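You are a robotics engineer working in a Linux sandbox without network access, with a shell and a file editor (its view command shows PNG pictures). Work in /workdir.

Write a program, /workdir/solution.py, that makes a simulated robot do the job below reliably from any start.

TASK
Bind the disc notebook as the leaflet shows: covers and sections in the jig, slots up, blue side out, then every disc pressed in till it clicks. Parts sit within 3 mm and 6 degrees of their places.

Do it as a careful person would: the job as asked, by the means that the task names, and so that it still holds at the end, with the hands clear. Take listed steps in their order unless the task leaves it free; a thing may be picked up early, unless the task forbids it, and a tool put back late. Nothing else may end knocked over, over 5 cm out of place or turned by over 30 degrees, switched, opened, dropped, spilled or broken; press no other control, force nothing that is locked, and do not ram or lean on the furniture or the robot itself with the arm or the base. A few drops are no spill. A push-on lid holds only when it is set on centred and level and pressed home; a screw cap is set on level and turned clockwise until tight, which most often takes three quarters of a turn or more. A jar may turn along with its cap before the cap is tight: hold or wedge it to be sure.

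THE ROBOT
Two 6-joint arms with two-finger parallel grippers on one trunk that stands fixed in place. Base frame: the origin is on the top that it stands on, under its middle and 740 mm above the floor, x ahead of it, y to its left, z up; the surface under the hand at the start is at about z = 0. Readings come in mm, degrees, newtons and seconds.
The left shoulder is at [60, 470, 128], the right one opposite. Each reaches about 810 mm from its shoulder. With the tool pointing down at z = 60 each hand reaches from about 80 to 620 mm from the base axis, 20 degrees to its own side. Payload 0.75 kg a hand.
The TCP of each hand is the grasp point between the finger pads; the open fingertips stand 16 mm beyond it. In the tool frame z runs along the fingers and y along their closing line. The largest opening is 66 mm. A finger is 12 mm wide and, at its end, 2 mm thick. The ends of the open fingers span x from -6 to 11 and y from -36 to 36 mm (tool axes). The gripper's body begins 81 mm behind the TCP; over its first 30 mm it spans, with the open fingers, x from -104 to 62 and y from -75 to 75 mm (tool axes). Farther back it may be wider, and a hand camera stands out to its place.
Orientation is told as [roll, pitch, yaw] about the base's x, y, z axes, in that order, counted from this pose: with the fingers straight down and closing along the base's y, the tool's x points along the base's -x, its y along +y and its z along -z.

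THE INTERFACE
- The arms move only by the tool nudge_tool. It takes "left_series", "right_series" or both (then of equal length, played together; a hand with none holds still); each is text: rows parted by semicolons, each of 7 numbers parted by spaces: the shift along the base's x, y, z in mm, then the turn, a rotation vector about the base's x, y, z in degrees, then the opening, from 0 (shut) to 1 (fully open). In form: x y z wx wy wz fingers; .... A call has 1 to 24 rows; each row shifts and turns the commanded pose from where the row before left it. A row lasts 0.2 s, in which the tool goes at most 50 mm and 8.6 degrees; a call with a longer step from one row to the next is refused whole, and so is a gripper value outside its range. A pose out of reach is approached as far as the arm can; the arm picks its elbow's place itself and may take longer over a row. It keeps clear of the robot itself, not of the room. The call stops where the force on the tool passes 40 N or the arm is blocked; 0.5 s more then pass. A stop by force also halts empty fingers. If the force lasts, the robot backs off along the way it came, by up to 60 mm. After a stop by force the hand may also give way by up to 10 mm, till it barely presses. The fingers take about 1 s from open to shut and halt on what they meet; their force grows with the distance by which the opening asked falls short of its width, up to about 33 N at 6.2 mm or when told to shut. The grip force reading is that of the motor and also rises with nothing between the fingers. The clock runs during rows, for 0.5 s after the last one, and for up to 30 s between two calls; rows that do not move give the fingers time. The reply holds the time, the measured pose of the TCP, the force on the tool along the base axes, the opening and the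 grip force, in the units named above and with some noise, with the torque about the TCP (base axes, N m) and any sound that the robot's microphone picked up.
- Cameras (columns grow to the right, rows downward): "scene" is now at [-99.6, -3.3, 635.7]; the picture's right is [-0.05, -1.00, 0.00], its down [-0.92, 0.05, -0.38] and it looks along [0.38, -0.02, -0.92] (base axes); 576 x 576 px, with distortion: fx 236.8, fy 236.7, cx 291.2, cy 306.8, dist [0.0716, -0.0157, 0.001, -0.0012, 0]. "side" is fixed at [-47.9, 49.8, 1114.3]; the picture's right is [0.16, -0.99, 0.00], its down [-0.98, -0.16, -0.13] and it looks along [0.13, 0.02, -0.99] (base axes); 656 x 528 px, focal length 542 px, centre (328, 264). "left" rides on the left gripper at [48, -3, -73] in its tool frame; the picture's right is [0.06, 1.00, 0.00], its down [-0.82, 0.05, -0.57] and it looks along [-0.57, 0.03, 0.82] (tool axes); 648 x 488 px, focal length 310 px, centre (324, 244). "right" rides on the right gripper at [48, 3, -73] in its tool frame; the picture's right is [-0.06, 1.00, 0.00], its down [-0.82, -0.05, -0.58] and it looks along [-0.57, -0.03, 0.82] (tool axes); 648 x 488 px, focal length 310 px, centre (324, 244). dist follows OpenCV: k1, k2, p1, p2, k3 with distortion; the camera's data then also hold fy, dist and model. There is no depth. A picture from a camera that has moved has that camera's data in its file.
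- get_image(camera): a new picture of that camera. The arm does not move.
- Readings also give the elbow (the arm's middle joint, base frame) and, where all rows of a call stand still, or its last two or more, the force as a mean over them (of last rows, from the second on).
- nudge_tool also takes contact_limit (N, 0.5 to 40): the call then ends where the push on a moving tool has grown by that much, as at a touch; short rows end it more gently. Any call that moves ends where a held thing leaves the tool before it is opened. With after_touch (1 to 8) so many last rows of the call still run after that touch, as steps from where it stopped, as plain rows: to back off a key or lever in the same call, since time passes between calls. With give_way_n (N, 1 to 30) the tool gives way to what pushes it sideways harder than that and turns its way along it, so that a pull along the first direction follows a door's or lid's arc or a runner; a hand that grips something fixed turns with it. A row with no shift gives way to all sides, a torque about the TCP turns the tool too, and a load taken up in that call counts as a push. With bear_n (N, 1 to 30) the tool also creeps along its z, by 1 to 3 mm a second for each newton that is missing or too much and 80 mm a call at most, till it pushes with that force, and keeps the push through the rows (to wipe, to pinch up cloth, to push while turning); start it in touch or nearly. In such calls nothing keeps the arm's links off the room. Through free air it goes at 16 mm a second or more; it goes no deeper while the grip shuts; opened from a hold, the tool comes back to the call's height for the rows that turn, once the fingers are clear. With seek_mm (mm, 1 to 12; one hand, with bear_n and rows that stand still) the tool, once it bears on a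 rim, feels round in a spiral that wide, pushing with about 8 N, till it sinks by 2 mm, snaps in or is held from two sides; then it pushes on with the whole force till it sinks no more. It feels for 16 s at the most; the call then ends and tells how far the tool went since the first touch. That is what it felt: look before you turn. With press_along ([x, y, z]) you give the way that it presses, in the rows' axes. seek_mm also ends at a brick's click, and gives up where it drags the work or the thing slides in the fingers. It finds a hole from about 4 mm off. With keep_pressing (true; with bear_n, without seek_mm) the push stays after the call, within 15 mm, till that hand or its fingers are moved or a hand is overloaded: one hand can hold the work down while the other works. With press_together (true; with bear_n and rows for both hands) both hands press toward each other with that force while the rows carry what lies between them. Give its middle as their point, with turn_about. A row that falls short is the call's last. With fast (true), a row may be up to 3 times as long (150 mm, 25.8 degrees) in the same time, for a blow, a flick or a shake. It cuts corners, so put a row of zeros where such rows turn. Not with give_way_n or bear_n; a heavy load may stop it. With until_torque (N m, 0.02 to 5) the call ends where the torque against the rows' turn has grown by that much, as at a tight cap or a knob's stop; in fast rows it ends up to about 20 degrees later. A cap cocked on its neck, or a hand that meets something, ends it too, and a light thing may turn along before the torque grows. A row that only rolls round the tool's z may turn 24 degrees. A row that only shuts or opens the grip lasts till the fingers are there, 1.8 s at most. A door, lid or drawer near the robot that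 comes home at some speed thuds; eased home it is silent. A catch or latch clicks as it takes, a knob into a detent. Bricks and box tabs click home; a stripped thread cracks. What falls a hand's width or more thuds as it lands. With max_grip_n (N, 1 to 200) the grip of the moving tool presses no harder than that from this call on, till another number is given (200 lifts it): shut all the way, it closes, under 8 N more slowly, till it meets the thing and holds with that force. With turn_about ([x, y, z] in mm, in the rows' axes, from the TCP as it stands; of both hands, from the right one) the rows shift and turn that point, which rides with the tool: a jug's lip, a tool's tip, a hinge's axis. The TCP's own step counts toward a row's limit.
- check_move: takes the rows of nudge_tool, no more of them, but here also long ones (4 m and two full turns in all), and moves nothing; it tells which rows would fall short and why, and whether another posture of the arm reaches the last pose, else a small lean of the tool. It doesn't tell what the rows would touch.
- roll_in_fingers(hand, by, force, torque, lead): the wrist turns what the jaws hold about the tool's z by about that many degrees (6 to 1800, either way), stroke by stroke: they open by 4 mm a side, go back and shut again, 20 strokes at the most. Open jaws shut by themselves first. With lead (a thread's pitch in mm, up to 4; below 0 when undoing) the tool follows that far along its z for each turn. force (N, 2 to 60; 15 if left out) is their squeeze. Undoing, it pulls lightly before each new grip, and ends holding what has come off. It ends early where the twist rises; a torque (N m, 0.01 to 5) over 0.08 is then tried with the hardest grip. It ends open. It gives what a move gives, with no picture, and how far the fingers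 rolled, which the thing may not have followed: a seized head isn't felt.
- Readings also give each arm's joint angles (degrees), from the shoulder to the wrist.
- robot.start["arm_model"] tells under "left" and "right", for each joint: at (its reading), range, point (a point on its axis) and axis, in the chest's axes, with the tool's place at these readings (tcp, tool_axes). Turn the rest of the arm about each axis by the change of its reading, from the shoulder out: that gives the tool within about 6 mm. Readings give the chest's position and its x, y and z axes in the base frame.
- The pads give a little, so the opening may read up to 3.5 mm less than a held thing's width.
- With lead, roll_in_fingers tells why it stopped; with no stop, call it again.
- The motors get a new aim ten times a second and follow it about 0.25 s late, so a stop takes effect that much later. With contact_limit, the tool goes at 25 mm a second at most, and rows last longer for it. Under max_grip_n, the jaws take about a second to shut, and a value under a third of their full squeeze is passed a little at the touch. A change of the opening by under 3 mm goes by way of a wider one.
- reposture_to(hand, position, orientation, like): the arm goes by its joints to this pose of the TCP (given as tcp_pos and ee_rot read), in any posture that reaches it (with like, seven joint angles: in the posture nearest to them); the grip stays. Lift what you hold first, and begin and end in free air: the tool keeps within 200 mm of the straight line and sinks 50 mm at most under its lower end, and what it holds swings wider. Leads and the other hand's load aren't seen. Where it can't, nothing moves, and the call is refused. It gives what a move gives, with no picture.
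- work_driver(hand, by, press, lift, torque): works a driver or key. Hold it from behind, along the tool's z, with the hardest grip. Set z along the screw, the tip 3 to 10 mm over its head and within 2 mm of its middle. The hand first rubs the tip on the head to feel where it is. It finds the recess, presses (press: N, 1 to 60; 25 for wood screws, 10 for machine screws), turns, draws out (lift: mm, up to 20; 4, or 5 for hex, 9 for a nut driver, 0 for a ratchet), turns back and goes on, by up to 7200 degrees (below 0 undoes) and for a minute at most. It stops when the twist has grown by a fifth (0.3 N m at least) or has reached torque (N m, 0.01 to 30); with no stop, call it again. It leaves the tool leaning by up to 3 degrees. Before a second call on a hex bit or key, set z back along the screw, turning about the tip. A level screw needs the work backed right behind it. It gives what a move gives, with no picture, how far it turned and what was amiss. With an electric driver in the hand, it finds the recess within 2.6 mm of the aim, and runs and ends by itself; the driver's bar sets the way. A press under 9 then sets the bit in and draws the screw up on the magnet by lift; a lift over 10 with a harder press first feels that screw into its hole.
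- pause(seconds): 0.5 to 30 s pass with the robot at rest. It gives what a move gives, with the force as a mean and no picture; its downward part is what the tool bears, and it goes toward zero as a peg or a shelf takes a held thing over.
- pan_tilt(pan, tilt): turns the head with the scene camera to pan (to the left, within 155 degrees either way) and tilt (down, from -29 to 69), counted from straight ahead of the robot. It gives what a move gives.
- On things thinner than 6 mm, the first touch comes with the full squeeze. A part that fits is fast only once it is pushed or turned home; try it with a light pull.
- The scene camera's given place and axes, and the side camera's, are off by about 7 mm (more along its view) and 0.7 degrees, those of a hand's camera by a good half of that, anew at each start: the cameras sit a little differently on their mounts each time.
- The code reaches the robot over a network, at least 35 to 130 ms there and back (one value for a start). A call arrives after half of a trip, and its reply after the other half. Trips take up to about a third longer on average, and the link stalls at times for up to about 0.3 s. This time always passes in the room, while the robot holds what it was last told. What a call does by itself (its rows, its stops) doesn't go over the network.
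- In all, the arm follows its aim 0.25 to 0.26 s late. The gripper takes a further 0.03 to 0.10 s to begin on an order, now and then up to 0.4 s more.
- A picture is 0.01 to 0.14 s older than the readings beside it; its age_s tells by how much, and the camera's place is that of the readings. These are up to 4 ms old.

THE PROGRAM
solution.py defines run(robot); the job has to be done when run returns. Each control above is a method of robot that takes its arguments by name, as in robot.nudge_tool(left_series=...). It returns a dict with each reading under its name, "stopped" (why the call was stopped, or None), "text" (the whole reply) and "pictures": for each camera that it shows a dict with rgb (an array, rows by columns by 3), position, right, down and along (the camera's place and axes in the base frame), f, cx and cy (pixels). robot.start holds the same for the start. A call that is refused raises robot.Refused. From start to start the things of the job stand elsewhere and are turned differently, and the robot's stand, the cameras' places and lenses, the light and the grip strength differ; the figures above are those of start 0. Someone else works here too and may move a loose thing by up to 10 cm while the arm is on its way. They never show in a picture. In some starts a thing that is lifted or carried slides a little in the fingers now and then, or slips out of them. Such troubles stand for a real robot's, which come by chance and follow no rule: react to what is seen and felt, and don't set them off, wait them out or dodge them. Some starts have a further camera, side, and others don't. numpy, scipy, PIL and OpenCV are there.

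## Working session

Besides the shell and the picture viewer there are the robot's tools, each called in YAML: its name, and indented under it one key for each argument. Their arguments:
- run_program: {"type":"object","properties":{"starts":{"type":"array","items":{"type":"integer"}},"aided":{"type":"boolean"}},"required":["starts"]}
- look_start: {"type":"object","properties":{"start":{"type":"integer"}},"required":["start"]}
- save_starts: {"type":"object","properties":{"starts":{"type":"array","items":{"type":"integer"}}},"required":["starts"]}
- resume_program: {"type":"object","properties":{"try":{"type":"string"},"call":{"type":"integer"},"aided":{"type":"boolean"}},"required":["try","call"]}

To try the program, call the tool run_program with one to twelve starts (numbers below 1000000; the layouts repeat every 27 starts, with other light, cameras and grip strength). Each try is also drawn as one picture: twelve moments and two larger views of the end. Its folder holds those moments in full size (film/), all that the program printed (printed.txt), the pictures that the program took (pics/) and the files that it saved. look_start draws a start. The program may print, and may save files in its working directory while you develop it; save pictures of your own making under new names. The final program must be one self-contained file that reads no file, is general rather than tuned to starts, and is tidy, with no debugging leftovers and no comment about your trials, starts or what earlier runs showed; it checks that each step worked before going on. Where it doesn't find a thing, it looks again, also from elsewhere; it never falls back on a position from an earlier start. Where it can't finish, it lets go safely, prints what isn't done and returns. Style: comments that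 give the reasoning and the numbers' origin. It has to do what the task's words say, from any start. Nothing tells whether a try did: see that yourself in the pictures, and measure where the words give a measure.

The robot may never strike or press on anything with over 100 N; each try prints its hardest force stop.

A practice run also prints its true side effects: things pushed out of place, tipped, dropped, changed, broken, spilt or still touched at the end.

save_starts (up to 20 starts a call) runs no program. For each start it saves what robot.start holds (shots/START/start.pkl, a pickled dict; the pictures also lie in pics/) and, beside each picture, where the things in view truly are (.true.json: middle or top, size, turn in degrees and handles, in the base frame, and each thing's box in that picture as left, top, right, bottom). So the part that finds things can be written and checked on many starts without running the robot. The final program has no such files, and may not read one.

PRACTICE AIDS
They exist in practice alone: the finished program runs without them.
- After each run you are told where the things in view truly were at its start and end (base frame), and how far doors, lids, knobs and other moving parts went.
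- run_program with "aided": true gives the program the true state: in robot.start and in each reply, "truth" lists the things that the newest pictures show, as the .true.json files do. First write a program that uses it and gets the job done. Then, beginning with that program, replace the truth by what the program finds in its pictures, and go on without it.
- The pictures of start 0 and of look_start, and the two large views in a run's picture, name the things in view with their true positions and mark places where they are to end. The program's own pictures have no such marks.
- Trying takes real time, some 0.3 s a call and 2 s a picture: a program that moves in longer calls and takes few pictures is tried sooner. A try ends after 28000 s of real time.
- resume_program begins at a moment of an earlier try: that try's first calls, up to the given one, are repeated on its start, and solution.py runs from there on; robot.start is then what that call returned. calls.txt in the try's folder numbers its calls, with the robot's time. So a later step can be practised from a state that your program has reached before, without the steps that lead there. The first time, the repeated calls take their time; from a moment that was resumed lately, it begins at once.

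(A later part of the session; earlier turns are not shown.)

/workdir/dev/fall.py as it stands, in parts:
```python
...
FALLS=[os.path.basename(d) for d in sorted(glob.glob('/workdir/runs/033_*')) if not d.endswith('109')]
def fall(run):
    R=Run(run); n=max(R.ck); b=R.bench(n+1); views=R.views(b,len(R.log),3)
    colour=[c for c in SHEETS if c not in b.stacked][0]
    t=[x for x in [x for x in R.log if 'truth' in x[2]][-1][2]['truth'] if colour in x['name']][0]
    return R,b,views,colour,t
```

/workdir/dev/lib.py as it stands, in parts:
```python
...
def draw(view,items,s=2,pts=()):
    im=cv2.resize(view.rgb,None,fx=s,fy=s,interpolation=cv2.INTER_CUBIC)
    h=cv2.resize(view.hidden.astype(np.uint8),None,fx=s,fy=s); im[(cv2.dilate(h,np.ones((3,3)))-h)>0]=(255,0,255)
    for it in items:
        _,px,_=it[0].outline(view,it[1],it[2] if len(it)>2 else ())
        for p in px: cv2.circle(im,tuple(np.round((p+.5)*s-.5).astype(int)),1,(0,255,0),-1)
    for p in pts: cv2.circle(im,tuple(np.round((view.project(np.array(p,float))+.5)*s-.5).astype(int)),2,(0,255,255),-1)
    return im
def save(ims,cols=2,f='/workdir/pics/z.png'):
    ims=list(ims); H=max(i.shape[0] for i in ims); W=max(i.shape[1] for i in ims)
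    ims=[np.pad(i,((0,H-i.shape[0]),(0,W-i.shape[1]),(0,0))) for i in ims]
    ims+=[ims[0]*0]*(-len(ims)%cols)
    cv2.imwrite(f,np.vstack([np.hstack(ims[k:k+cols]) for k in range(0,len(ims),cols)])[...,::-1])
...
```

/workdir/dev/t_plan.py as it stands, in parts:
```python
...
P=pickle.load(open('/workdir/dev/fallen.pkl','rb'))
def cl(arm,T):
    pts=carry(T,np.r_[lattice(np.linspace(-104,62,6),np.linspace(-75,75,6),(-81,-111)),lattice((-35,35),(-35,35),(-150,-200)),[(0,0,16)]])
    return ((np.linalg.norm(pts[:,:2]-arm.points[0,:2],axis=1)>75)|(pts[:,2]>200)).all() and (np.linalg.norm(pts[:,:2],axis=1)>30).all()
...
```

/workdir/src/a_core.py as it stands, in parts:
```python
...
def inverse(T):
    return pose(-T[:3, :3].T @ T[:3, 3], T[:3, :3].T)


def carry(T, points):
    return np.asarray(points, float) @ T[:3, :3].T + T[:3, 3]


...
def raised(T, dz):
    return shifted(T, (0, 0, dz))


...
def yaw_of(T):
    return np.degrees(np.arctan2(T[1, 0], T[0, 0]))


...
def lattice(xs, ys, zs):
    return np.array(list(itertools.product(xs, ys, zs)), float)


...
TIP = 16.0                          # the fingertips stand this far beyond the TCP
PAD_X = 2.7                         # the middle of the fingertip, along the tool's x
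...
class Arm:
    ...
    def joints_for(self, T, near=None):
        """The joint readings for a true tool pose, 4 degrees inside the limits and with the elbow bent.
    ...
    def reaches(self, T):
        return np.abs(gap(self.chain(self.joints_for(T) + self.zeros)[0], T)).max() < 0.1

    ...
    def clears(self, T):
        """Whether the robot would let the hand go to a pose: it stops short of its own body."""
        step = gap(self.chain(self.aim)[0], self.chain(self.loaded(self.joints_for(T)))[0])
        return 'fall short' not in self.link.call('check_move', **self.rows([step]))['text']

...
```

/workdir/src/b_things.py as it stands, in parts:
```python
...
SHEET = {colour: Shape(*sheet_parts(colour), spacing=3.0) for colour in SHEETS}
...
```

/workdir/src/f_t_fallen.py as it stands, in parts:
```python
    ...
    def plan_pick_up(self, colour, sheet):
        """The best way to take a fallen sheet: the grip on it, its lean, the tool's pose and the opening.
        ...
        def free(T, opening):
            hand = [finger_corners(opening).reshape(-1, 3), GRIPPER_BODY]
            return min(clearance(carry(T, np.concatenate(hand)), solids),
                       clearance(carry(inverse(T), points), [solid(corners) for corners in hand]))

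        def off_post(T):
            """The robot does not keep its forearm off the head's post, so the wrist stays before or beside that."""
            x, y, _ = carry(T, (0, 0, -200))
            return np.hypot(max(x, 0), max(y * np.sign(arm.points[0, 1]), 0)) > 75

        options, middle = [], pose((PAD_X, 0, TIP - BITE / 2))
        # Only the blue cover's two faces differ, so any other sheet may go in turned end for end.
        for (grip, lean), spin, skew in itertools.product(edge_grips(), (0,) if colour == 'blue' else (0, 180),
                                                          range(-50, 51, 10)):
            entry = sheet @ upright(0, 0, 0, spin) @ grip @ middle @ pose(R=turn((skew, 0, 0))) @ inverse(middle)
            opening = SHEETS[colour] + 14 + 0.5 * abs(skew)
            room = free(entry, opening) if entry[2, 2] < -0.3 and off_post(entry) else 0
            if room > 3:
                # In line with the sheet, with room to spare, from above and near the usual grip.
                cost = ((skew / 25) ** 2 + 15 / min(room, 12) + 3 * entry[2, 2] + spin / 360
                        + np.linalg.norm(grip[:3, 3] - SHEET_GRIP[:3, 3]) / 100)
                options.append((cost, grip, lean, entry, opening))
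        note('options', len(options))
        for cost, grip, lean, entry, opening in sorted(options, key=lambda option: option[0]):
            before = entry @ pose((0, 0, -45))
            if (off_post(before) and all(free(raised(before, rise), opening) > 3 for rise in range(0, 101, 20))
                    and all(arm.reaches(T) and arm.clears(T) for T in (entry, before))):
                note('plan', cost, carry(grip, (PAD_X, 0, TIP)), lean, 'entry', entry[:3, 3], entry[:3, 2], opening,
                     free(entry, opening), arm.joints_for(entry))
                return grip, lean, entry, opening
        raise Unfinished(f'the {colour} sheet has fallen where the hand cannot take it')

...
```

```bash
cd /workdir; cat src/c_scene.py; cat dev/t_plan.py; cat dev/wrap.py; cat dev/n.sh; cat dev/v_rec.py
```

```text
# ------------------------------------------------------------ finding things

def colour_maps(view):
    """For each colour of the job, how well each pixel has it, from 0 to 1.

    Hue and saturation are taken after scaling the channels so that the table's wood, the commonest
    warm colour around the robot's foot, has its usual tint; that removes the camera's colour cast.
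    """
    rgb = cv2.GaussianBlur(view.rgb.astype(np.float32), (0, 0), 0.6) + 1
    pixels = view.project(lattice(np.arange(0, 400, 8), np.arange(-400, 401, 8), [0]))
    some = at_pixels(rgb, pixels[view.shows(pixels)])
    green, blue = some[:, 1] / some[:, 0], some[:, 2] / some[:, 0]
    woody = (green > 0.62) & (green < 0.95) & (blue > 0.35) & (blue < green - 0.12) & (some[:, 0] > 60)
    wood = np.median(some[woody], 0) if woody.sum() > 50 else np.array([160.0, 128, 88])
    rgb *= (np.array([1.0, 0.80, 0.55]) / wood).astype(np.float32)
    hue, saturation, value = cv2.split(cv2.cvtColor(rgb, cv2.COLOR_RGB2HSV))

    def rising(x, low, high):
        return np.clip((x - low) / (high - low), 0, 1)

    def near(middle, width):
        return rising(np.abs((hue - middle + 180) % 360 - 180), width + 6, width)

    lit = rising(value, 0.15, 0.3)
    return {
        'red': near(5, 11) * rising(saturation, 0.32, 0.5) * lit,
        'pink': near(335, 18) * rising(saturation, 0.15, 0.3) * lit,
        'yellow': near(54, 9) * rising(saturation, 0.38, 0.5) * lit,
        'blue': near(218, 22) * rising(saturation, 0.18, 0.35) * lit,
        'white': rising(saturation, 0.22, 0.14) * rising(value, 0.75, 1.0),
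        'black': rising(value + 0.5 * saturation, 0.8, 0.55),
        'wood': near(33, 9) * rising(saturation, 0.25, 0.35) * rising(saturation, 0.8, 0.7) * rising(value, 0.2, 0.4),
        'steel': rising(saturation, 0.3, 0.18) * rising(value, 0.3, 0.45),
        'dark': rising(value, 0.6, 0.15),
        'dull': rising(saturation, 0.55, 0.4),
    }


def spread_out(grid, points):
    """Model points at each (x, y, yaw) of the grid: an array of grid by points by 3."""
    c, s = np.cos(np.radians(grid[:, 2:])), np.sin(np.radians(grid[:, 2:]))
    x, y, z = np.asarray(points, float).T
    return np.stack([grid[:, :1] + c * x - s * y, grid[:, 1:2] + s * x + c * y, np.tile(z, (len(grid), 1))], -1)


def search(score, xs, ys, yaws, keep=1):
    """The best distinct (x, y, yaw) on a grid, each refined, as (score, place) from the best down."""
    grid = np.stack(np.meshgrid(xs, ys, yaws, indexing='ij'), -1).reshape(-1, 3).astype(float)
    scores = np.concatenate([score(grid[k:k + 4000]) for k in range(0, len(grid), 4000)])
    steps = np.array([axis[1] - axis[0] if len(axis) > 1 else 0 for axis in (xs, ys, yaws)], float)
    nearby = lattice(*[(0, -1, 1, -2, 2)] * 3) * steps
    found = []
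    for _ in range(keep):
        place = grid[np.argmax(scores)]
        scores[np.linalg.norm(grid[:, :2] - place[:2], axis=1) < 15] = -np.inf
        for size in (0.5, 0.25, 0.1):
            trial = place + nearby * size
            results = score(trial)
            place = trial[np.argmax(results)]
        found.append((float(results.max()), place))
    return sorted(found, key=lambda item: -item[0])


def around(T, shift, angle):
    """Axes for a search within `shift` mm and `angle` degrees of a pose."""
    steps = np.arange(-shift, shift + 1, 4 if shift < 50 else 6)
    return T[0, 3] + steps, T[1, 3] + steps, yaw_of(T) + np.arange(-angle, angle + 1, 2 if shift < 50 else 4)


def colour_score(view, groups):
    """Score function from (map, model points, weight) groups: the weighted means of the maps there."""
    def score(grid):
        total = 0
        for image, points, weight in groups:
            pixels = view.project(spread_out(grid, points))
            shown = view.shows(pixels, 0)
            # Points out of sight count as nothing only once most of them are.
            count = np.maximum(shown.sum(1), 0.6 * len(points))
            total = total + weight * (at_pixels(image, pixels) * shown).sum(1) / count
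        return total
    return score


def edge_evidence(view, shape, T):
    """Mean contrast across the shape's edges, each point capped so that no single edge decides."""
    seen, pixels, normals = shape.outline(view, T)
    if len(seen) < 0.25 * len(shape.points):
        return 0.0
    return float(np.mean(np.minimum(find_edges(view, pixels, normals, 1)[1], 0.8)))


def jig_score(view, maps, rise=0.0):
    """Score function for the jig: a dark slot within a wooden rim, and four bright screws."""
    along, up = np.linspace(-80, 80, 9), (0, 0, rise)
    dark = cv2.GaussianBlur(maps['dark'], (0, 0), 1.0)
    rim = np.r_[lattice(along, (-21, 21), [MOUTH[2]]), lattice((-99, 99), (-15, 0, 15), [MOUTH[2]])] + up
    plate = lattice((-115, 115), (-20, 0, 20), [PLATE[2]]) + up
    size = view.focal[0] / view.T[2, 3]     # pixels per mm, roughly
    spots = cv2.GaussianBlur(maps['steel'], (0, 0), 3 * size) - cv2.GaussianBlur(maps['steel'], (0, 0), 8 * size)
    return colour_score(view, [(dark, lattice(along, [0], [45]) + up, 1.5), (dark, rim, -1.5),
                               (maps['wood'], rim, 0.7), (maps['wood'], plate, 0.3), (spots, SCREWS + up, 3.0)])


def jig_candidates(view):
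    """Poses of the jig in a wide view, likeliest first."""
    score = jig_score(view, colour_maps(view))
    found = []
    for fit, (x, y, yaw) in search(score, np.arange(50, 420, 7), np.arange(-250, 251, 10), np.arange(0, 180, 6), 6):
        # The slot's dark part shifts with the light, so the edges get several starts across it.
        for across in (-8, 0, 8):
            T = upright(x, y, 0, yaw) @ pose((0, across, 0))
            T = track([view], JIG, T, (30, 30, 4, 0.5, 0.5, 10), (4, 3, 2, 1.5)).T
            found.append((edge_evidence(view, JIG, T) + 0.2 * fit, T))
    distinct = []
    for _, T in sorted(found, key=lambda item: -item[0]):
        if all(np.linalg.norm(T[:2, 3] - other[:2, 3]) > 40 for other in distinct):
            distinct.append(T)
    return distinct


def find_stand(views, pockets, near=None):
    """The disc stand, by the red discs in the given pockets. Returns its pose and how red these are (0 to 1).

    The pockets repeat every 40 mm, so red counts against a pose wherever that has no disc: in the
    gaps, in the empty pockets and beyond the rows' ends.
    """
    reds = [cv2.GaussianBlur(cv2.dilate(colour_maps(view)['red'], np.ones((2, 2))), (0, 0),
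                             2.5 * view.focal[0] / view.T[2, 3]) for view in views]      # by about 2.5 mm
    spots = np.array([(0, 0, 14), (0, -10, 10), (0, 10, 10), (0, 0, 4)])
    vacant = np.r_[np.delete(POCKETS, pockets, 0), POCKETS[[0, 4]] - (40, 0, 0), POCKETS[[3, 6]] + (40, 0, 0)]
    on = (POCKETS[pockets][:, None] + spots).reshape(-1, 3)
    off = np.r_[(vacant[:, None] + spots[1:3]).reshape(-1, 3),
                (POCKETS[:, None] + [(-20, 0, 8), (20, 0, 8)]).reshape(-1, 3)]

    def tally(grid, points):
        """For each place of the grid, the sum of red over the points in sight, and their number."""
        red = count = 0
        for view, image in zip(views, reds):
            pixels = view.project(spread_out(grid, points))
            shown = view.shows(pixels, 0)
            red, count = red + (at_pixels(image, pixels) * shown).sum(1), count + shown.sum(1)
        return red, count

    def score(grid):
        # In the whole table, only places near something red are worth the full test.
        worth = tally(grid, on[:1])[0] > (0.15 if near is None else -1)
        result, (red, count) = np.full(len(grid), -1e3), tally(grid[worth], on)
        result[worth] = red - 0.3 * count - 1.2 * tally(grid[worth], off)[0]
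        return result

    axes = (np.arange(-40, 420, 8), np.arange(-440, 441, 8), np.arange(0, 360, 6)) if near is None else around(*near)
    _, place = search(score, *axes, keep=3)[0]
    red, count = tally(place[None], on)
    return upright(place[0], place[1], 0, place[2]), float(red[0] / max(count[0], len(spots)))


def find_rack(view, colours, bays=None, near=None):
    """The rack, by the coloured top edges of the sheets in it.

    Its frame has x along the sheets and y across the bays. Without `bays` (colour: bay number, -2
    to 2) every order of the colours is tried. Returns its pose, the bays and the score (0 to 1).
    """
    maps = colour_maps(view)
    # Black and white are common in the room as well, so they say less.
    weights = np.array([0.4 if colour in ('black', 'white') else 1.0 for colour in colours])
    stack = np.dstack([cv2.GaussianBlur(maps[colour], (0, 0), 0.8) for colour in colours]) * weights / weights.sum()
    along = np.linspace(-80, 80, 6)
    on = lattice(along, [0], (TOP - 2, TOP - 12))
    off = np.r_[lattice(along, [0], [TOP + 12]), lattice((-98, 98), [0], (TOP - 2, TOP - 12))]
    points = np.concatenate([np.r_[on, off] + (0, RACK_PITCH * bay, 0) for bay in range(-2, 3)])
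    signs = np.r_[np.full(len(on), 1 / len(on)), np.full(len(off), -0.8 / len(off))]
    orders = np.array([[bays[colour] + 2 for colour in colours]] if bays
                      else list(itertools.permutations(range(5), len(colours))))

    def by_order(grid):
        pixels = view.project(spread_out(grid, points))
        values = at_pixels(stack, pixels) * view.shows(pixels, 0)[..., None]
        fits = np.einsum('gbpc,p->gbc', values.reshape(len(grid), 5, len(signs), -1), signs)
        return fits[:, orders, np.arange(len(colours))].sum(-1)

    if near is None:
        axes = np.arange(0, 400, 8), np.arange(-400, 401, 12), np.arange(0, 360 if bays else 180, 5)
        coloured = stack[..., weights == 1].sum(-1)
        coloured = cv2.dilate(coloured, np.ones((7, 7))) > 0.5 / weights.sum()
        middles = lattice([0], RACK_PITCH * np.arange(-2, 3), [TOP - 5])

        def score(grid):
            # Only places with a strong colour in some bay are worth the full test.
            worth = at_pixels(coloured, view.project(spread_out(grid, middles))).sum(1) >= min(2, len(colours))
            result = np.full(len(grid), -1.0)
            result[worth] = by_order(grid[worth]).max(1) if worth.any() else 0
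            return result
    else:
        axes = around(*near)

        def score(grid):
            return by_order(grid).max(1)
    fit, place = search(score, *axes, keep=4)[0]
    order = orders[np.argmax(by_order(place[None])[0])] - 2
    return upright(place[0], place[1], 0, place[2]), dict(zip(colours, order.tolist())), fit


def colour_at(views, colour, points, hidden_by=()):
    """How well the model points that the views show have a colour, from 0 to 1."""
    values = [[]]
    for view in views:
        pixels = view.project(points)
        seen = view.shows(pixels) & ~blocked(points, view.T[:3, 3], hidden_by)
        values.append(at_pixels(colour_maps(view)[colour], pixels[seen]))
    values = np.concatenate(values)
    return float(values.mean()) if len(values) else 0.0


def fallen_sheet_candidates(views, colour, frame, standing):
    """Distinct poses of a sheet that lies anyhow near a frame's origin, likeliest first.

    The sheet has its colour within its outline and not around it. Pixels on the `standing` sheets
    (given by their corners) say nothing either way. It has not spun round, so its x is still about
    the frame's, but either long edge may be the slotted one.
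    """
    along, across, gains = np.linspace(-82, 82, 9), np.linspace(-43, 43, 5), []
    inside = lattice(along, [0], across)
    points = np.r_[inside, lattice(along, [0], (-57, 57)), lattice((-96, 96), [0], across)]
    weights = np.r_[np.full(len(inside), 1.0), np.full(len(points) - len(inside), -1.0)]
    for view in views:
        maps = colour_maps(view)
        # The blue cover is white inside; deep shade on wood is as dark as the black one, but not as dull.
        image = {'blue': maps['blue'] + maps['white'], 'black': maps['black'] * maps['dull']}.get(colour, maps[colour])
        gain = (image - 0.4) * ~(view.hidden | view.covered_by(standing))
        gains.append(cv2.GaussianBlur(np.pad(gain[2:-2, 2:-2], 2), (0, 0), 2))

    def poses(x):
        return carry(frame, x[:, :3]), frame[:3, :3] @ Rotation.from_euler('xyz', x[:, 3:], degrees=True).as_matrix()

    def score(x):
        middles, turns = poses(x)
        places = middles[:, None] + points @ turns.transpose(0, 2, 1)
        total = 4 * np.minimum(places[:, :len(inside), 2].min(1), 0)        # nothing is under the table
        for view, gain in zip(views, gains):
            facing = np.abs((unit(view.T[:3, 3] - middles) * turns[:, :, 1]).sum(1))
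            total += np.sqrt(facing) * (at_pixels(gain, view.project(places)) @ weights)
        return total

    # Random places and turns; the best one in each cell of a coarse grid then climbs in shrinking steps.
    random = np.random.default_rng(0)
    x = random.uniform((-240, -200, 0, -90, -50, -50), (200, 200, 120, 90, 50, 50), (30000, 6))
    x = x[np.argsort(-score(x))]
    x = x[np.sort(np.unique(x[:, [0, 1, 3]] // 65, axis=0, return_index=True)[1])[:60]]
    for size in np.geomspace(20, 1.5, 30):
        steps = size * random.normal(size=(len(x), 40, 6)) * (random.random((len(x), 40, 6)) < 0.6)
        trials = np.concatenate([x[:, None], x[:, None] + steps], 1)
        x = trials[np.arange(len(x)), score(trials.reshape(-1, 6)).reshape(len(x), -1).argmax(1)]
    x = x[np.argsort(-score(x))]
    x = x[[k for k in range(len(x)) if (np.abs(x[:k] - x[k]).max(1) > 10).all()]]
    return [pose(middle, R) @ pose((0, 0, SHEET_HEIGHT / 2)) for middle, R in zip(*poses(x))]


def notch_contrast(views, T, hidden_by):
    """How much the places of a sheet's notches stand out from its face, beyond what places between them do."""
    spots, slides = lattice(NOTCHES, [0], (-3, -6, -9)), lattice(np.arange(-2, 2.1, 0.5), [0], [0])
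    total = count = 0
    for view in views:
        seen = view.shows(view.project(carry(T, spots)), 8) & ~blocked(carry(T, spots), view.T[:3, 3], hidden_by)
        if seen.any():
            before, notch, after, tab, beyond = (
                between_pixels(view.soft, view.project(carry(T, spots[seen] + slides[:, None] + (x, 0, 0))))
                for x in 6.25 * np.arange(-1, 4))
            contrast = (np.linalg.norm(notch - (before + after) / 2, axis=2)
                        - np.linalg.norm(tab - (after + beyond) / 2, axis=2))
            total, count = total + np.clip(contrast, -2, 2).sum(1).max(), count + seen.sum()
    return (total + 3) / (count + 10)       # an edge out of sight is likelier than one seen to be plain


def find_pack(view, jig, front, last, discs=()):
    """The middle of the white section's top edge, as x and y in the jig's frame, and a score.

    Across the slot it lies between a step to pink and a step to yellow; along it, the notches are
    dark lines. Only steps count, since the discs tint and shade the sheets. `last` is where it
    was, and `discs` are the poses of the discs that hide parts of it.
    """
    red, green, blue = cv2.split(2 * np.log(view.soft + 2))
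    pink, yellow, light = np.clip(red - green, -0.2, 0.6), np.clip(green - blue, -0.2, 0.8), view.soft.max(2)
    lines = np.clip((cv2.GaussianBlur(light, (0, 0), 5) - cv2.GaussianBlur(light, (0, 0), 1.2)) / 2, -1, 1)
    solids = [disc_solid(T) for T in discs]

    def in_sight(xs):
        points = carry(jig, lattice(xs, [last[1]], [TOP])[:, None] + lattice((-2, 2), (-5, 0, 5), [0])).reshape(-1, 3)
        seen = view.shows(view.project(points)) & ~blocked(points, view.T[:3, 3], solids)
        return xs[seen.reshape(len(xs), -1).all(1)]

    def mean(image, xs, ys, shifts):
        if len(xs) == 0:
            return np.zeros(len(shifts))
        return between_pixels(image, view.project(carry(jig, lattice(xs, ys, [TOP]) + shifts[:, None]))).mean(1)

    tabs, notches = in_sight((TABS[:, :1] + np.arange(-4, 5, 2)).ravel()), in_sight(NOTCHES)
    ys, step = lattice([last[0]], np.arange(-12, 12.01, 0.1), [0]), np.array([0.5, 1.2, 2.0])
    across = sum(mean(image, tabs, side * (3 + step), ys) - mean(image, tabs, side * (3 - step), ys)
                 for image, side in ((pink, front), (yellow, -front)))
    xs = lattice(np.arange(-4, 4.01, 0.1), [ys[np.argmax(across), 1]], [-1])
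    along = mean(lines, notches, np.arange(-7, 8, 2), xs) - 0.01 * (xs[:, 0] - last[0]) ** 2
    return xs[np.argmax(along), :2], float(across.max())


def held_disc(view, tool, last):
    """The middle of the disc between the pads in the tool frame, or None. `last` is where it was.

    The hand's camera lies in the disc's plane, so it sees a red bar whose two ends are tangents.
    """
    eye = carry(inverse(tool), view.T[:3, 3]) * (1, 0, 1)
    pads = np.array([PAD_X, 0, TIP - 2]) - eye
    angles = np.arctan2(pads[0], pads[2]) + np.radians(np.arange(-25, 25.01, 0.05))
    rays = np.column_stack([np.sin(angles), 0 * angles, np.cos(angles)])
    # A strip of the picture along the bar, 12 rows and 5 columns to the millimetre.
    across = np.arange(-3, 3.01, 0.2)
    points = eye + np.linalg.norm(pads) * rays[:, None] + lattice([0], across, [0])
    strip = between_pixels(view.soft, view.project(carry(tool, points)))
    # The disc's lit end has 0.6 by this measure and its shaded end 0.3; pink has up to 0.25 and wood 0.1.
    redness = np.log(strip[..., 0] + 1) - np.log(strip[..., 1:].max(2) + 1)
    redness = np.maximum(redness - np.interp(np.arange(len(rays)), (400, 600), (0.1, 0.25))[:, None], 0)
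    # The rim mirrors what is behind it, and that has edges of its own. So each end is matched by its
    # whole outline: flat over 2 mm and then chamfered, with the redder side inward.
    slope = np.minimum(np.linalg.norm(np.roll(strip, 3, 0) - np.roll(strip, -3, 0), axis=2), 2.0)
    fall = np.clip(np.roll(redness, 4, 0) - np.roll(redness, -4, 0), -0.3, 0.3)
    columns = np.arange(4, len(across) - 4)
    chamfer = np.round(12 * np.maximum(np.abs(across[columns]) - 1, 0)).astype(int)
    centres = lattice(PAD_X + np.arange(-14, 14, 0.2), [0], np.arange(TIP - 14, TIP + 16, 0.2))
    sight = centres - eye
    middle, half = np.arctan2(sight[:, 0], sight[:, 2]), np.arcsin(DISC_RADIUS / np.linalg.norm(sight, axis=1))
    # The red between the ends counts, and what is not red counts against; a long slide is unlikely.
    red = np.cumsum(np.clip((redness[:, np.abs(across) < 1.5].mean(1) - 0.08) / 0.08, -1, 1))
    score = -0.4 * np.log(1 + ((centres - last) ** 2).sum(1) / 4)
    filled = 0
    for way in (-1, 1):
        rows = np.clip(np.arange(len(rays))[:, None] - way * chamfer, 0, len(rays) - 1)
        match = np.max([(slope + 8 * way * fall)[rows, columns + shift].mean(1) for shift in range(-4, 5)], 0)
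        score += np.interp(middle + way * half, angles, match)
        filled += way * np.interp(middle + way * half, angles, red)
    best = np.argmax(score + filled / 100)
    return centres[best] if filled[best] > 100 else None
exec(open('/workdir/dev/fall.py').read())
P=pickle.load(open('/workdir/dev/fallen.pkl','rb'))
def cl(arm,T):
    pts=carry(T,np.r_[lattice(np.linspace(-104,62,6),np.linspace(-75,75,6),(-81,-111)),lattice((-35,35),(-35,35),(-150,-200)),[(0,0,16)]])
    return ((np.linalg.norm(pts[:,:2]-arm.points[0,:2],axis=1)>75)|(pts[:,2]>200)).all() and (np.linalg.norm(pts[:,:2],axis=1)>30).all()
def one(run):
    R,b,views,c,t=fall(run); S=P[run]; NOTES.clear(); arm=b.sheet_arm; arm.clears=lambda T:cl(arm,T); t0=time.time()
    try: b.plan_pick_up(c,S)
    except Unfinished as e: pass
    return f'{run} {c} {t["tilt"]} {time.time()-t0:.1f}s '+' '.join(str(np.round(x,1)) if not isinstance(x,str) else x for n in NOTES for x in n)
if __name__=='__main__': list(pmap(one,[f for f in FALLS if '106' not in f]))


# ---- development wrapper
import pickle, os, time, traceback, sys
np.set_printoptions(precision=2,suppress=True,linewidth=200,floatmode='fixed')
LOG=[]; WALL=[time.time()]; BASE=[0]; CHECK={}
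def note(*a):
    print(f'[{BASE[0]+len(LOG)}]',*[round(float(x),2) if isinstance(x,(float,np.floating)) else x for x in a])
class Logged:
    def __init__(s,robot): s._r=robot; s.start=robot.start; s.Refused=robot.Refused
    def __getattr__(s,name):
        def call(**k):
            try: r=getattr(s._r,name)(**k)
            except s.Refused as e:
                LOG.append((name,k,{'refused':str(e)})); note('REFUSED',name,e); raise
            LOG.append((name,k,r)); WALL.append(time.time())
            if r.get('stopped'): note('STOP',r['stopped'])
            for line in r.get('text','').split('\n'):
                if line.strip() and not line.startswith(('time_s','left','right','chest','head','taken','every row','stops so far','stopped in')): note('TEXT',line[:300])
            return r
        return call
def _plain(o): return pickle.dumps({k:v for k,v in vars(o).items() if k not in('link','arms')})
def checkpoint(b,name=''):
    n=BASE[0]+len(LOG); note('CHECKPOINT',name,'wall',int(time.time()-WALL[0]),'sim',b.link.now['time_s'])
    CHECK[n]=(_plain(b),{s:_plain(a) for s,a in b.arms.items()},{k:v for k,v in b.link.now.items() if k!='pictures'})
def restore(cls,robot,state):
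    b=cls.__new__(cls); b.link=Link(robot); b.link.now=state[2]; vars(b).update(pickle.loads(state[0])); b.arms={}
    for s,d in state[1].items():
        a=b.arms[s]=Arm.__new__(Arm); a.link=b.link; vars(a).update(pickle.loads(d))
    return b
def resumed(cls,robot,run,n):
    BASE[0]=n
    return restore(cls,robot,pickle.load(open(f'/workdir/runs/{run}/check.pkl','rb'))[n])
def run(robot):
    r=Logged(robot)
    try: main(r)
    except Exception: traceback.print_exc(file=sys.stdout,limit=-4); traceback.print_exc(file=_out)
    finally:
        pickle.dump((robot.start,LOG,BASE[0]),open('log.pkl','wb')); pickle.dump(CHECK,open('check.pkl','wb'))
def tr(b,name,near=None):
    for t in [x for x in LOG if 'truth' in x[2]][-1:] and [x for x in LOG if 'truth' in x[2]][-1][2]['truth']:
        if name in t['name'] and (near is None or t['centre'][2]>near and np.linalg.norm(t['centre'][:2]-b.jig[:2,3])<100): note('   truth',t['name'],t['centre'],t['yaw'],t['tilt'],t['foot_top_z'])
import builtins
_out=open('notes.txt','w') if __name__!='__main__' else sys.stdout
def note(*a):
    print(f'[{BASE[0]+len(LOG)}]',*[round(float(x),2) if isinstance(x,(float,np.floating)) else x for x in a],file=_out,flush=True)
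    if a[0] in ('STOP','REFUSED'): print(f'[{BASE[0]+len(LOG)}]',*a)
#!/bin/bash
# notes of the given runs, short
for r in "$@"; do echo "== $r"; grep -v "truth.*cover.*62.0\|truth.*section.*62.0" /workdir/runs/$r/notes.txt | cut -c1-230 | head -${N:-40}; done
exec(open('/workdir/dev/cases.py').read())
run,base=sys.argv[1],sys.argv[2]
st,log=load(base,run); R=Run(base); n0=pickle.load(open(f'runs/{run}/log.pkl','rb'))[2]; b=R.bench(n0+1)
ns=[int(a) for a in sys.argv[3:]]
for i,(name,k,r) in enumerate(log):
    if i>=min(ns)-6 and i<=max(ns)+5 and 'left_tcp_pos' in r: print(i+1,name,np.array(r['left_tcp_pos']),np.array(r['left_ee_rot']),np.array(r['left_contact_force']),r['left_opening'],np.array(r['left_joint angles']))
save([draw(view_at(b,log,n),[],1) for n in ns],min(3,len(ns)))
```

```bash
cd /workdir; cat dev/fall.py; cat dev/cases.py; cat dev/lib.py; cat dev/t_why.py; sed -n '/def withdraw/,$p' src/g_discs.py
```

```text
exec(open('/workdir/dev/cases.py').read())
FALLS=[os.path.basename(d) for d in sorted(glob.glob('/workdir/runs/033_*')) if not d.endswith('109')]
def fall(run):
    R=Run(run); n=max(R.ck); b=R.bench(n+1); views=R.views(b,len(R.log),3)
    colour=[c for c in SHEETS if c not in b.stacked][0]
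    t=[x for x in [x for x in R.log if 'truth' in x[2]][-1][2]['truth'] if colour in x['name']][0]
    return R,b,views,colour,t
exec(open('/workdir/dev/lib.py').read())
import re
from multiprocessing import Pool
cv2.setNumThreads(1)
def note(*a): pass
RUNS=[os.path.basename(d) for d in sorted(glob.glob('/workdir/runs/02[235]_*'))]
def nums(s): return np.array([float(x) for x in re.findall(r'-?\d+\.\d+',s)])
class Run:
    def __init__(s,run):
        s.run=run; s.st,s.log=load(run); s.ck=pickle.load(open(f'/workdir/runs/{run}/check.pkl','rb'))
        s.notes=[(int(m.group(1)),m.group(2)) for m in (re.match(r'\[(\d+)\] (.*)',l) for l in open(f'/workdir/runs/{run}/notes.txt')) if m]
    def bench(s,n,after=False):
        k=min([k for k in s.ck if k>=n] or [max(s.ck)]) if after else max([k for k in s.ck if k<n] or [min(s.ck)])
        return restore(Bench,Fake(None),s.ck[k])
    def views(s,b,n,count=1): 
        out=[view_at(b,s.log,k) for k in [k for k in pics_of(s.log) if k<=n][-count:]]
        return out
    def find(s,pat): return [(n,t) for n,t in s.notes if re.match(pat,t)]
def pmap(f,runs=None):
    with Pool(2) as p: 
        for r in p.imap(f,runs or RUNS): 
            if isinstance(r,str): print(r,flush=True)
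            yield r
NOTES=[]
def note(*a): NOTES.append(a)
def stub(arm,views):
    it=iter(views); arm.look=lambda: next(it); arm.move=arm.settle=lambda *a,**k: None
import sys,pickle,json,time,os,glob
exec(''.join(open(f).read() for f in sorted(glob.glob('/workdir/src/[a-y]_*.py'))))
np.set_printoptions(precision=2,suppress=True,linewidth=190,floatmode='fixed')
def truth(i):
    t={}
    for c in ['scene','side','left','right']:
        f=f'/workdir/shots/{i}/pics/000_{c}.true.json'
        if os.path.exists(f):
            for th in json.load(open(f))['things']: t[(th['name'],tuple(th['centre']))]=th
    return list(t.values())
class Fake:
    def __init__(s,st): s.start=st
def draw(view,items,s=2,pts=()):
    im=cv2.resize(view.rgb,None,fx=s,fy=s,interpolation=cv2.INTER_CUBIC)
    h=cv2.resize(view.hidden.astype(np.uint8),None,fx=s,fy=s); im[(cv2.dilate(h,np.ones((3,3)))-h)>0]=(255,0,255)
    for it in items:
        _,px,_=it[0].outline(view,it[1],it[2] if len(it)>2 else ())
        for p in px: cv2.circle(im,tuple(np.round((p+.5)*s-.5).astype(int)),1,(0,255,0),-1)
    for p in pts: cv2.circle(im,tuple(np.round((view.project(np.array(p,float))+.5)*s-.5).astype(int)),2,(0,255,255),-1)
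    return im
def save(ims,cols=2,f='/workdir/pics/z.png'):
    ims=list(ims); H=max(i.shape[0] for i in ims); W=max(i.shape[1] for i in ims)
    ims=[np.pad(i,((0,H-i.shape[0]),(0,W-i.shape[1]),(0,0))) for i in ims]
    ims+=[ims[0]*0]*(-len(ims)%cols)
    cv2.imwrite(f,np.vstack([np.hstack(ims[k:k+cols]) for k in range(0,len(ims),cols)])[...,::-1])
def load(*parts):
    st=None; log=[]
    for run in parts:
        d=pickle.load(open(f'/workdir/runs/{run}/log.pkl','rb')); base=d[2] if len(d)>2 else 0
        st=st or d[0]; log=log[:base]+d[1]
    return st,log
exec(open('/workdir/dev/wrap.py').read())
def state(run,n,cls=None):
    return restore(cls or Bench,Fake(None),pickle.load(open(f'/workdir/runs/{run}/check.pkl','rb'))[n])
def view_at(b,log,n):
    """view of call n (1-based) with the bench's calibration"""
    name,k,r=log[n-1]; b.link.now=[x[2] for x in log[:n] if 'left_tcp_pos' in x[2]][-1]
    b.link.picture=lambda c:r['pictures'][c]
    return b.arms[k['camera']].look() if k['camera'] in b.arms else View(r['pictures'][k['camera']])
def pics_of(log,first=1,cam=None): return [i+1 for i,x in enumerate(log) if x[0]=='get_image' and i+1>=first and cam in(None,x[1]['camera'])]
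exec(open('/workdir/dev/t_plan.py').read().split('def one')[0])
src=open('/workdir/src/f_t_fallen.py').read()
a=src.index('    def plan_pick_up'); z=src.index('            if (all(free(raised(before')
exec('class B2(Bench):\n'+src[a:z]+'''            print('  ',round(cost,1),carry(grip,(PAD_X,0,TIP)).round(),round(np.degrees(np.arcsin(-grip[0,2]))),'open',opening,'free',round(free(entry,opening)),[round(free(raised(before, rise), opening)) for rise in range(0, 101, 20)],'rel',round(free(raised(release, 8), 0)),[int(arm.reaches(T)) for T in (entry, before, release)],int(arm.clears(entry)),int(arm.clears(before)),arm.joints_for(entry).round().astype(int))
''')
for run in FALLS:
    if run[-3:] not in sys.argv[1:]: continue
    R,b,views,c,t=fall(run); arm=b.sheet_arm; arm.clears=lambda T:cl(arm,T); print(run, carry(inverse(b.rack),carry(P[run],lattice((-89,89),[0],(0,-100)))).round().ravel().astype(int)); b.__class__=B2; b.plan_pick_up(c,P[run])
    def withdraw(self):
        """Leave both hands empty and clear of the work."""
        for arm in self.arms.values():
            if arm.held_width:
                with contextlib.suppress(Unfinished, self.link.robot.Refused):
                    self.put_back(arm)
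            with contextlib.suppress(Unfinished, self.link.robot.Refused):
                if arm.opening == 0:
                    arm.grip(arm.reading('opening') + 10)
                self.park(arm)
```

```bash
cd /workdir; time python3 dev/t_plan.py
```

```text
033_start100 black 43 0.8s options 652 plan -1.6 [-15.60   0.00 -15.60] 45 entry [205.70 117.50 130.80] [-0.00 -0.00 -1.00] 16.0 29.6 [ 66.80   6.50 100.60   3.30  70.50 -22.10]
033_start101 black 61 0.6s options 46 plan 2.4 [ 69.90   0.00 -61.00] 60 entry [119.20 168.10  67.00] [ 0.10  0.80 -0.60] 31.0 10.4 [  85.30   30.30   92.20   -9.90  107.70 -135.10]
033_start102 yellow 90 0.4s options 0
033_start103 pink 31 0.7s options 227 plan 0.4 [ 64.00   0.00 -19.10] 30 entry [ 74.50 152.30  96.70] [-0.20  0.50 -0.80] 25.0 9.8 [ 83.40  20.60  94.90   5.60  99.30 150.30]
033_start105 pink 32 0.7s options 10 plan 5.4 [ 69.90   0.00 -81.00] 60 entry [153.80 274.80  63.80] [-0.20 -0.70 -0.70] 40.0 3.9 [  23.10  -20.90  159.70   62.80   53.90 -140.80]
033_start107 yellow 23 0.9s options 457 plan -1.4 [-19.00   0.00 -19.10] -30 entry [204.50 108.70 143.10] [-0.00  0.10 -1.00] 20.0 16.2 [ 69.60  12.80  90.30  -4.30  85.60 -18.80]
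033_start108 pink 116 0.3s options 9 plan 3.9 [ 69.90   0.00 -87.00] 120 entry [199.50 290.90  46.90] [ 0.10 -0.70 -0.80] 40.0 6.2 [ 22.00 -23.00 162.70  70.40  38.20  10.40]
033_start110 yellow 68 0.9s options 50
033_start111 yellow 66 0.5s options 43 plan 1.4 [ 67.00   0.00 -30.00] 90 entry [139.10 214.90 102.00] [ 0.00 -0.70 -0.70] 35.0 11.8 [  56.40  -31.90  156.00   54.50   29.10 -130.20]
033_start112 blue 38 0.4s options 179 plan -0.9 [ 19.00   0.00 -19.10] 30 entry [249.50 192.10  91.40] [-0.10 -0.50 -0.80] 21.0 15.3 [ 39.70  -5.40 130.40  40.30  48.40 -32.20]
real	0m3.986s
user	0m6.969s
sys	0m0.233s
```

```bash
cd /workdir; cat > dev/t_why.py <<'EOF'
exec(open('/workdir/dev/t_plan.py').read().split('def one')[0])
src=open('/workdir/src/f_t_fallen.py').read()
a=src.index('    def plan_pick_up'); z=src.index('            if (off_post(before)')
body=src[a:z].replace("room = free(entry, opening) if entry[2, 2] < -0.3 and off_post(entry) else 0","room = free(entry, opening); ALL.append((room,entry[2,2],off_post(entry),lean,spin,skew,*carry(grip,(PAD_X,0,TIP))[[0,2]],*carry(entry,(0,0,-200)))); room = room if entry[2, 2] < -0.3 and off_post(entry) else 0")
exec('class B2(Bench):\n'+body+'''            print('  ',round(cost,1),carry(grip,(PAD_X,0,TIP)).round(),lean,'open',opening,'free',round(free(entry,opening)),[round(free(raised(before, rise), opening)) for rise in range(0, 101, 20)],int(off_post(before)),[int(arm.reaches(T)) for T in (entry, before)],int(arm.clears(entry)),int(arm.clears(before)),arm.joints_for(entry).round().astype(int),carry(entry,(0,0,-200)).round())
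''')
for run in FALLS:
    if run[-3:] not in sys.argv[1:]: continue
    ALL=[]
    R,b,views,c,t=fall(run); arm=b.sheet_arm; arm.clears=lambda T:cl(arm,T); print(run, 'rack',b.rack[:2,3],yaw_of(b.rack),'jig',b.jig[:2,3],yaw_of(b.jig),b.bays,carry(inverse(b.rack),carry(P[run],lattice((-89,89),[0],(0,-100)))).round().astype(int).tolist()); b.__class__=B2; b.plan_pick_up(c,P[run])
    A=np.array(ALL); print(A[np.argsort(-A[:,0])][:14])
    save([draw(v,[(SHEET[c],P[run])],1) for v in views],3,f'/workdir/pics/z{run[-3:]}.png')
EOF
python3 dev/t_why.py 102 110 | cut -c1-200 | awk 'NR<=48'
```

```text
033_start102 rack [119.06 265.11] 96.81399054369913 jig [161.41   3.66] 90.26465538611212 {'black': 1, 'yellow': 0, 'white': -2, 'pink': 2, 'blue': -1} [[-123, 80, 45], [-135, -19, 44], [53, 60, 45], 
[[ 20.98  -0.65   0.00  45.00 180.00 -40.00  73.44 -30.56 -33.99  30.60 177.02]
 [ 20.69  -0.64   0.00  60.00 180.00 -40.00  69.95 -26.00  -4.02   7.03 176.65]
 [ 18.46  -0.77   0.00  60.00 180.00 -50.00  69.95 -26.00   8.71  28.91 201.87]
 [ 18.20  -0.77   0.00  60.00 180.00 -50.00  69.95 -41.00  23.71  29.01 201.73]
 [ 17.38  -0.65   0.00  45.00 180.00 -40.00  73.44 -45.56 -18.99  30.70 176.87]
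 [ 17.00  -0.50   0.00  45.00 180.00 -30.00  73.44 -17.56 -61.67  16.02 147.96]
 [ 16.88  -0.50   0.00  45.00 180.00 -30.00  73.44 -30.56 -48.67  16.11 147.84]
 [ 16.84  -0.64   0.00  60.00 180.00 -40.00  69.95 -41.00  10.98   7.13 176.51]
 [ 16.73  -0.50   0.00  45.00 180.00 -30.00  73.44 -45.56 -33.67  16.21 147.69]
 [ 16.59  -0.50   0.00  60.00 180.00 -30.00  69.95 -26.00 -14.43 -10.69 147.42]
 [ 16.53  -0.50   0.00  60.00 180.00 -30.00  69.95 -13.00 -27.43 -10.78 147.54]
 [ 14.89  -0.77   0.00  45.00 180.00 -50.00  73.44 -30.56 -16.00  48.50 202.17]
 [ 14.68  -0.65   0.00  45.00 180.00 -40.00  73.44 -17.56 -46.99  30.51 177.14]
 [ 13.75  -0.77   0.00  75.00 180.00 -50.00  67.75 -20.69  37.65  16.39 201.55]]
033_start110 rack [143.76 269.26] 104.41989941242336 jig [149.79   0.47] 89.38552052361321 {'black': 1, 'yellow': 0, 'white': -2, 'pink': 2, 'blue': -1} [[-86, 88, 79], [-86, -4, 41], [92, 88, 81], [9
   1.1 [ 73.00   0.00 -66.00] 45 open 30.0 free 13 [23, 23, 23, 23, 32, 52] 1 [1, 0] 0 0 [165 -23 169 -40  79  83] [-42.00 446.00 177.00]
   1.3 [ 70.00   0.00 -61.00] 60 open 30.0 free 14 [28, 28, 28, 28, 33, 50] 1 [0, 0] 0 0 [171 -30 171 -40  80  78] [-16.00 483.00 163.00]
   1.5 [ 73.00   0.00 -66.00] 45 open 35.0 free 14 [24, 24, 24, 24, 37, 55] 1 [1, 0] 0 0 [158 -40 169 -39  78  67] [-18.00 441.00 203.00]
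   1.7 [ 70.00   0.00 -61.00] 60 open 35.0 free 15 [29, 29, 29, 29, 37, 54] 1 [0, 0] 0 0 [171 -50 173 -39  85  64] [  6.00 475.00 190.00]
   1.8 [ 70.00   0.00 -81.00] 60 open 35.0 free 14 [41, 41, 44, 46, 47, 50] 1 [0, 0] 0 0 [160 -54 174 -40  82  55] [ 24.00 480.00 183.00]
   1.8 [ 73.00   0.00 -66.00] 45 open 25.0 free 7 [23, 23, 23, 23, 29, 48] 1 [1, 0] 0 0 [168  -6 167 -40  79  94] [-62.00 448.00 148.00]
   1.8 [ 68.00   0.00 -36.00] 75 open 30.0 free 9 [25, 25, 25, 27, 35, 55] 1 [0, 0] 0 0 [171 -42 170 -41  82  61] [  1.00 507.00 155.00]
   1.9 [ 68.00   0.00 -56.00] 75 open 35.0 free 17 [34, 34, 34, 34, 35, 51] 1 [0, 0] 0 0 [  -2 -100  174   42   92 -132] [ 38.00 501.00 175.00]
   1.9 [ 70.00   0.00 -41.00] 60 open 30.0 free 8 [21, 21, 21, 23, 37, 55] 1 [0, 0] 0 0 [171 -27 168 -41  81  77] [-34.00 479.00 171.00]
   2.0 [ 68.00   0.00 -76.00] 75 open 35.0 free 12 [37, 41, 49, 51, 51, 53] 1 [0, 0] 0 0 [ -11  -70  174   43   82 -159] [ 55.00 506.00 168.00]
   2.1 [ 68.00   0.00 -36.00] 75 open 35.0 free 10 [27, 27, 28, 28, 39, 58] 1 [0, 0] 0 0 [171 -62 172 -41  85  46] [ 20.00 497.00 183.00]
   2.1 [ 70.00   0.00 -41.00] 60 open 35.0 free 9 [23, 23, 23, 25, 42, 57] 1 [0, 0] 0 0 [171 -44 170 -40  82  66] [-12.00 470.00 198.00]
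   2.3 [ 67.00   0.00 -30.00] 90 open 35.0 free 10 [30, 30, 30, 30, 36, 56] 1 [0, 0] 0 0 [  32 -100  174   37   76 -117] [ 57.00 513.00 167.00]
   2.3 [ 73.00   0.00 -66.00] 45 open 40.0 free 15 [25, 25, 25, 25, 41, 57] 1 [1, 1] 0 0 [142 -54 169 -37  73  45] [ 10.00 433.00 225.00]
   2.5 [ 67.00   0.00 -50.00] 90 open 35.0 free 10 [31, 41, 41, 41, 41, 50] 1 [0, 0] 0 0 [ -50  -94  174   39  122 -171] [ 75.00 517.00 159.00]
   2.5 [ 70.00   0.00 -61.00] 60 open 40.0 free 16 [30, 30, 30, 30, 39, 59] 1 [1, 0] 0 0 [165 -69 173 -39  87  47] [ 31.00 463.00 213.00]
   2.6 [ 70.00   0.00 -81.00] 60 open 40.0 free 12 [36, 36, 40, 48, 48, 54] 1 [0, 0] 0 0 [129 -79 174 -35  71  13] [ 49.00 468.00 206.00]
   2.6 [ 70.00   0.00 -81.00] 60 open 30.0 free 6 [29, 44, 44, 43, 45, 46] 1 [0, 0] 0 0 [171 -29 174 -39  79  80] [  2.00 488.00 156.00]
   2.7 [ 68.00   0.00 -56.00] 75 open 40.0 free 18 [36, 36, 36, 36, 40, 56] 1 [0, 0] 0 0 [133 -90 174 -32  72  -2] [ 58.00 486.00 200.00]
   2.7 [ 70.00   0.00 -41.00] 60 open 40.0 free 10 [24, 24, 25, 30, 46, 66] 1 [1, 0] 0 0 [165 -60 171 -40  82  51] [ 13.00 458.00 221.00]
   2.7 [ 68.00   0.00 -36.00] 75 open 40.0 free 11 [28, 28, 29, 29, 44, 64] 1 [0, 0] 0 0 [171 -77 173 -40  88  36] [ 40.00 481.00 208.00]
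   2.8 [ 68.00   0.00 -24.00] 105 open 35.0 free 9 [26, 31, 31, 31, 37, 53] 1 [0, 0] 0 0 [ -11  -76  174   43   97 -171] [ 97.00 518.00 150.00]
   2.8 [ 68.00   0.00 -76.00] 75 open 40.0 free 12 [33, 38, 47, 48, 54, 54] 1 [0, 0] 0 0 [ -12  -68  174   43   82 -162] [ 76.00 490.00 193.00]
   2.8 [ 73.00   0.00 -46.00] 45 open 35.0 free 6 [18, 18, 18, 26, 41, 55] 1 [1, 0] 0 0 [159 -35 166 -39  78  68] [-35.00 436.00 211.00]
   2.9 [ 67.00   0.00 -50.00] 90 open 40.0 free 16 [43, 43, 43, 43, 43, 53] 1 [0, 0] 0 0 [ -16  -70  174   43   92 -171] [ 90.00 500.00 186.00]
   2.9 [ 67.00   0.00 -30.00] 90 open 40.0 free 11 [30, 30, 31, 31, 41, 61] 1 [0, 0] 0 0 [ -19  -76  174   43  102 -171] [ 73.00 495.00 194.00]
   3.1 [ 73.00   0.00 -46.00] 45 open 40.0 free 7 [19, 19, 19, 29, 49, 66] 1 [1, 1] 0 0 [147 -49 166 -36  74  50] [ -8.00 428.00 232.00]
   3.2 [ 70.00   0.00 -41.00] 60 open 25.0 free 5 [19, 19, 20, 20, 33, 53] 1 [0, 0] 0 0 [171  -8 165 -41  81  89] [-53.00 482.00 141.00]
   3.2 [ 73.00   0.00 -46.00] 45 open 30.0 free 4 [17, 17, 17, 22, 38, 55] 1 [1, 0] 0 0 [165 -21 165 -40  80  81] [-60.00 441.00 185.00]
   3.3 [ 67.00   0.00 -70.00] 90 open 40.0 free 10 [29, 39, 48, 48, 55, 60] 1 [0, 0] 0 0 [ -10  -62  173   43   80 -171] [108.00 505.00 178.00]
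   3.5 [ 73.00   0.00 -66.00] 45 open 45.0 free 15 [27, 27, 27, 29, 46, 66] 1 [1, 1] 0 0 [112 -62 167 -24  61   9] [ 40.00 422.00 241.00]
   3.6 [ 70.00   0.00 -61.00] 60 open 45.0 free 17 [32, 32, 32, 32, 44, 64] 1 [1, 0] 0 0 [ 97 -75 170 -14  55 -24] [ 57.00 447.00 232.00]
```

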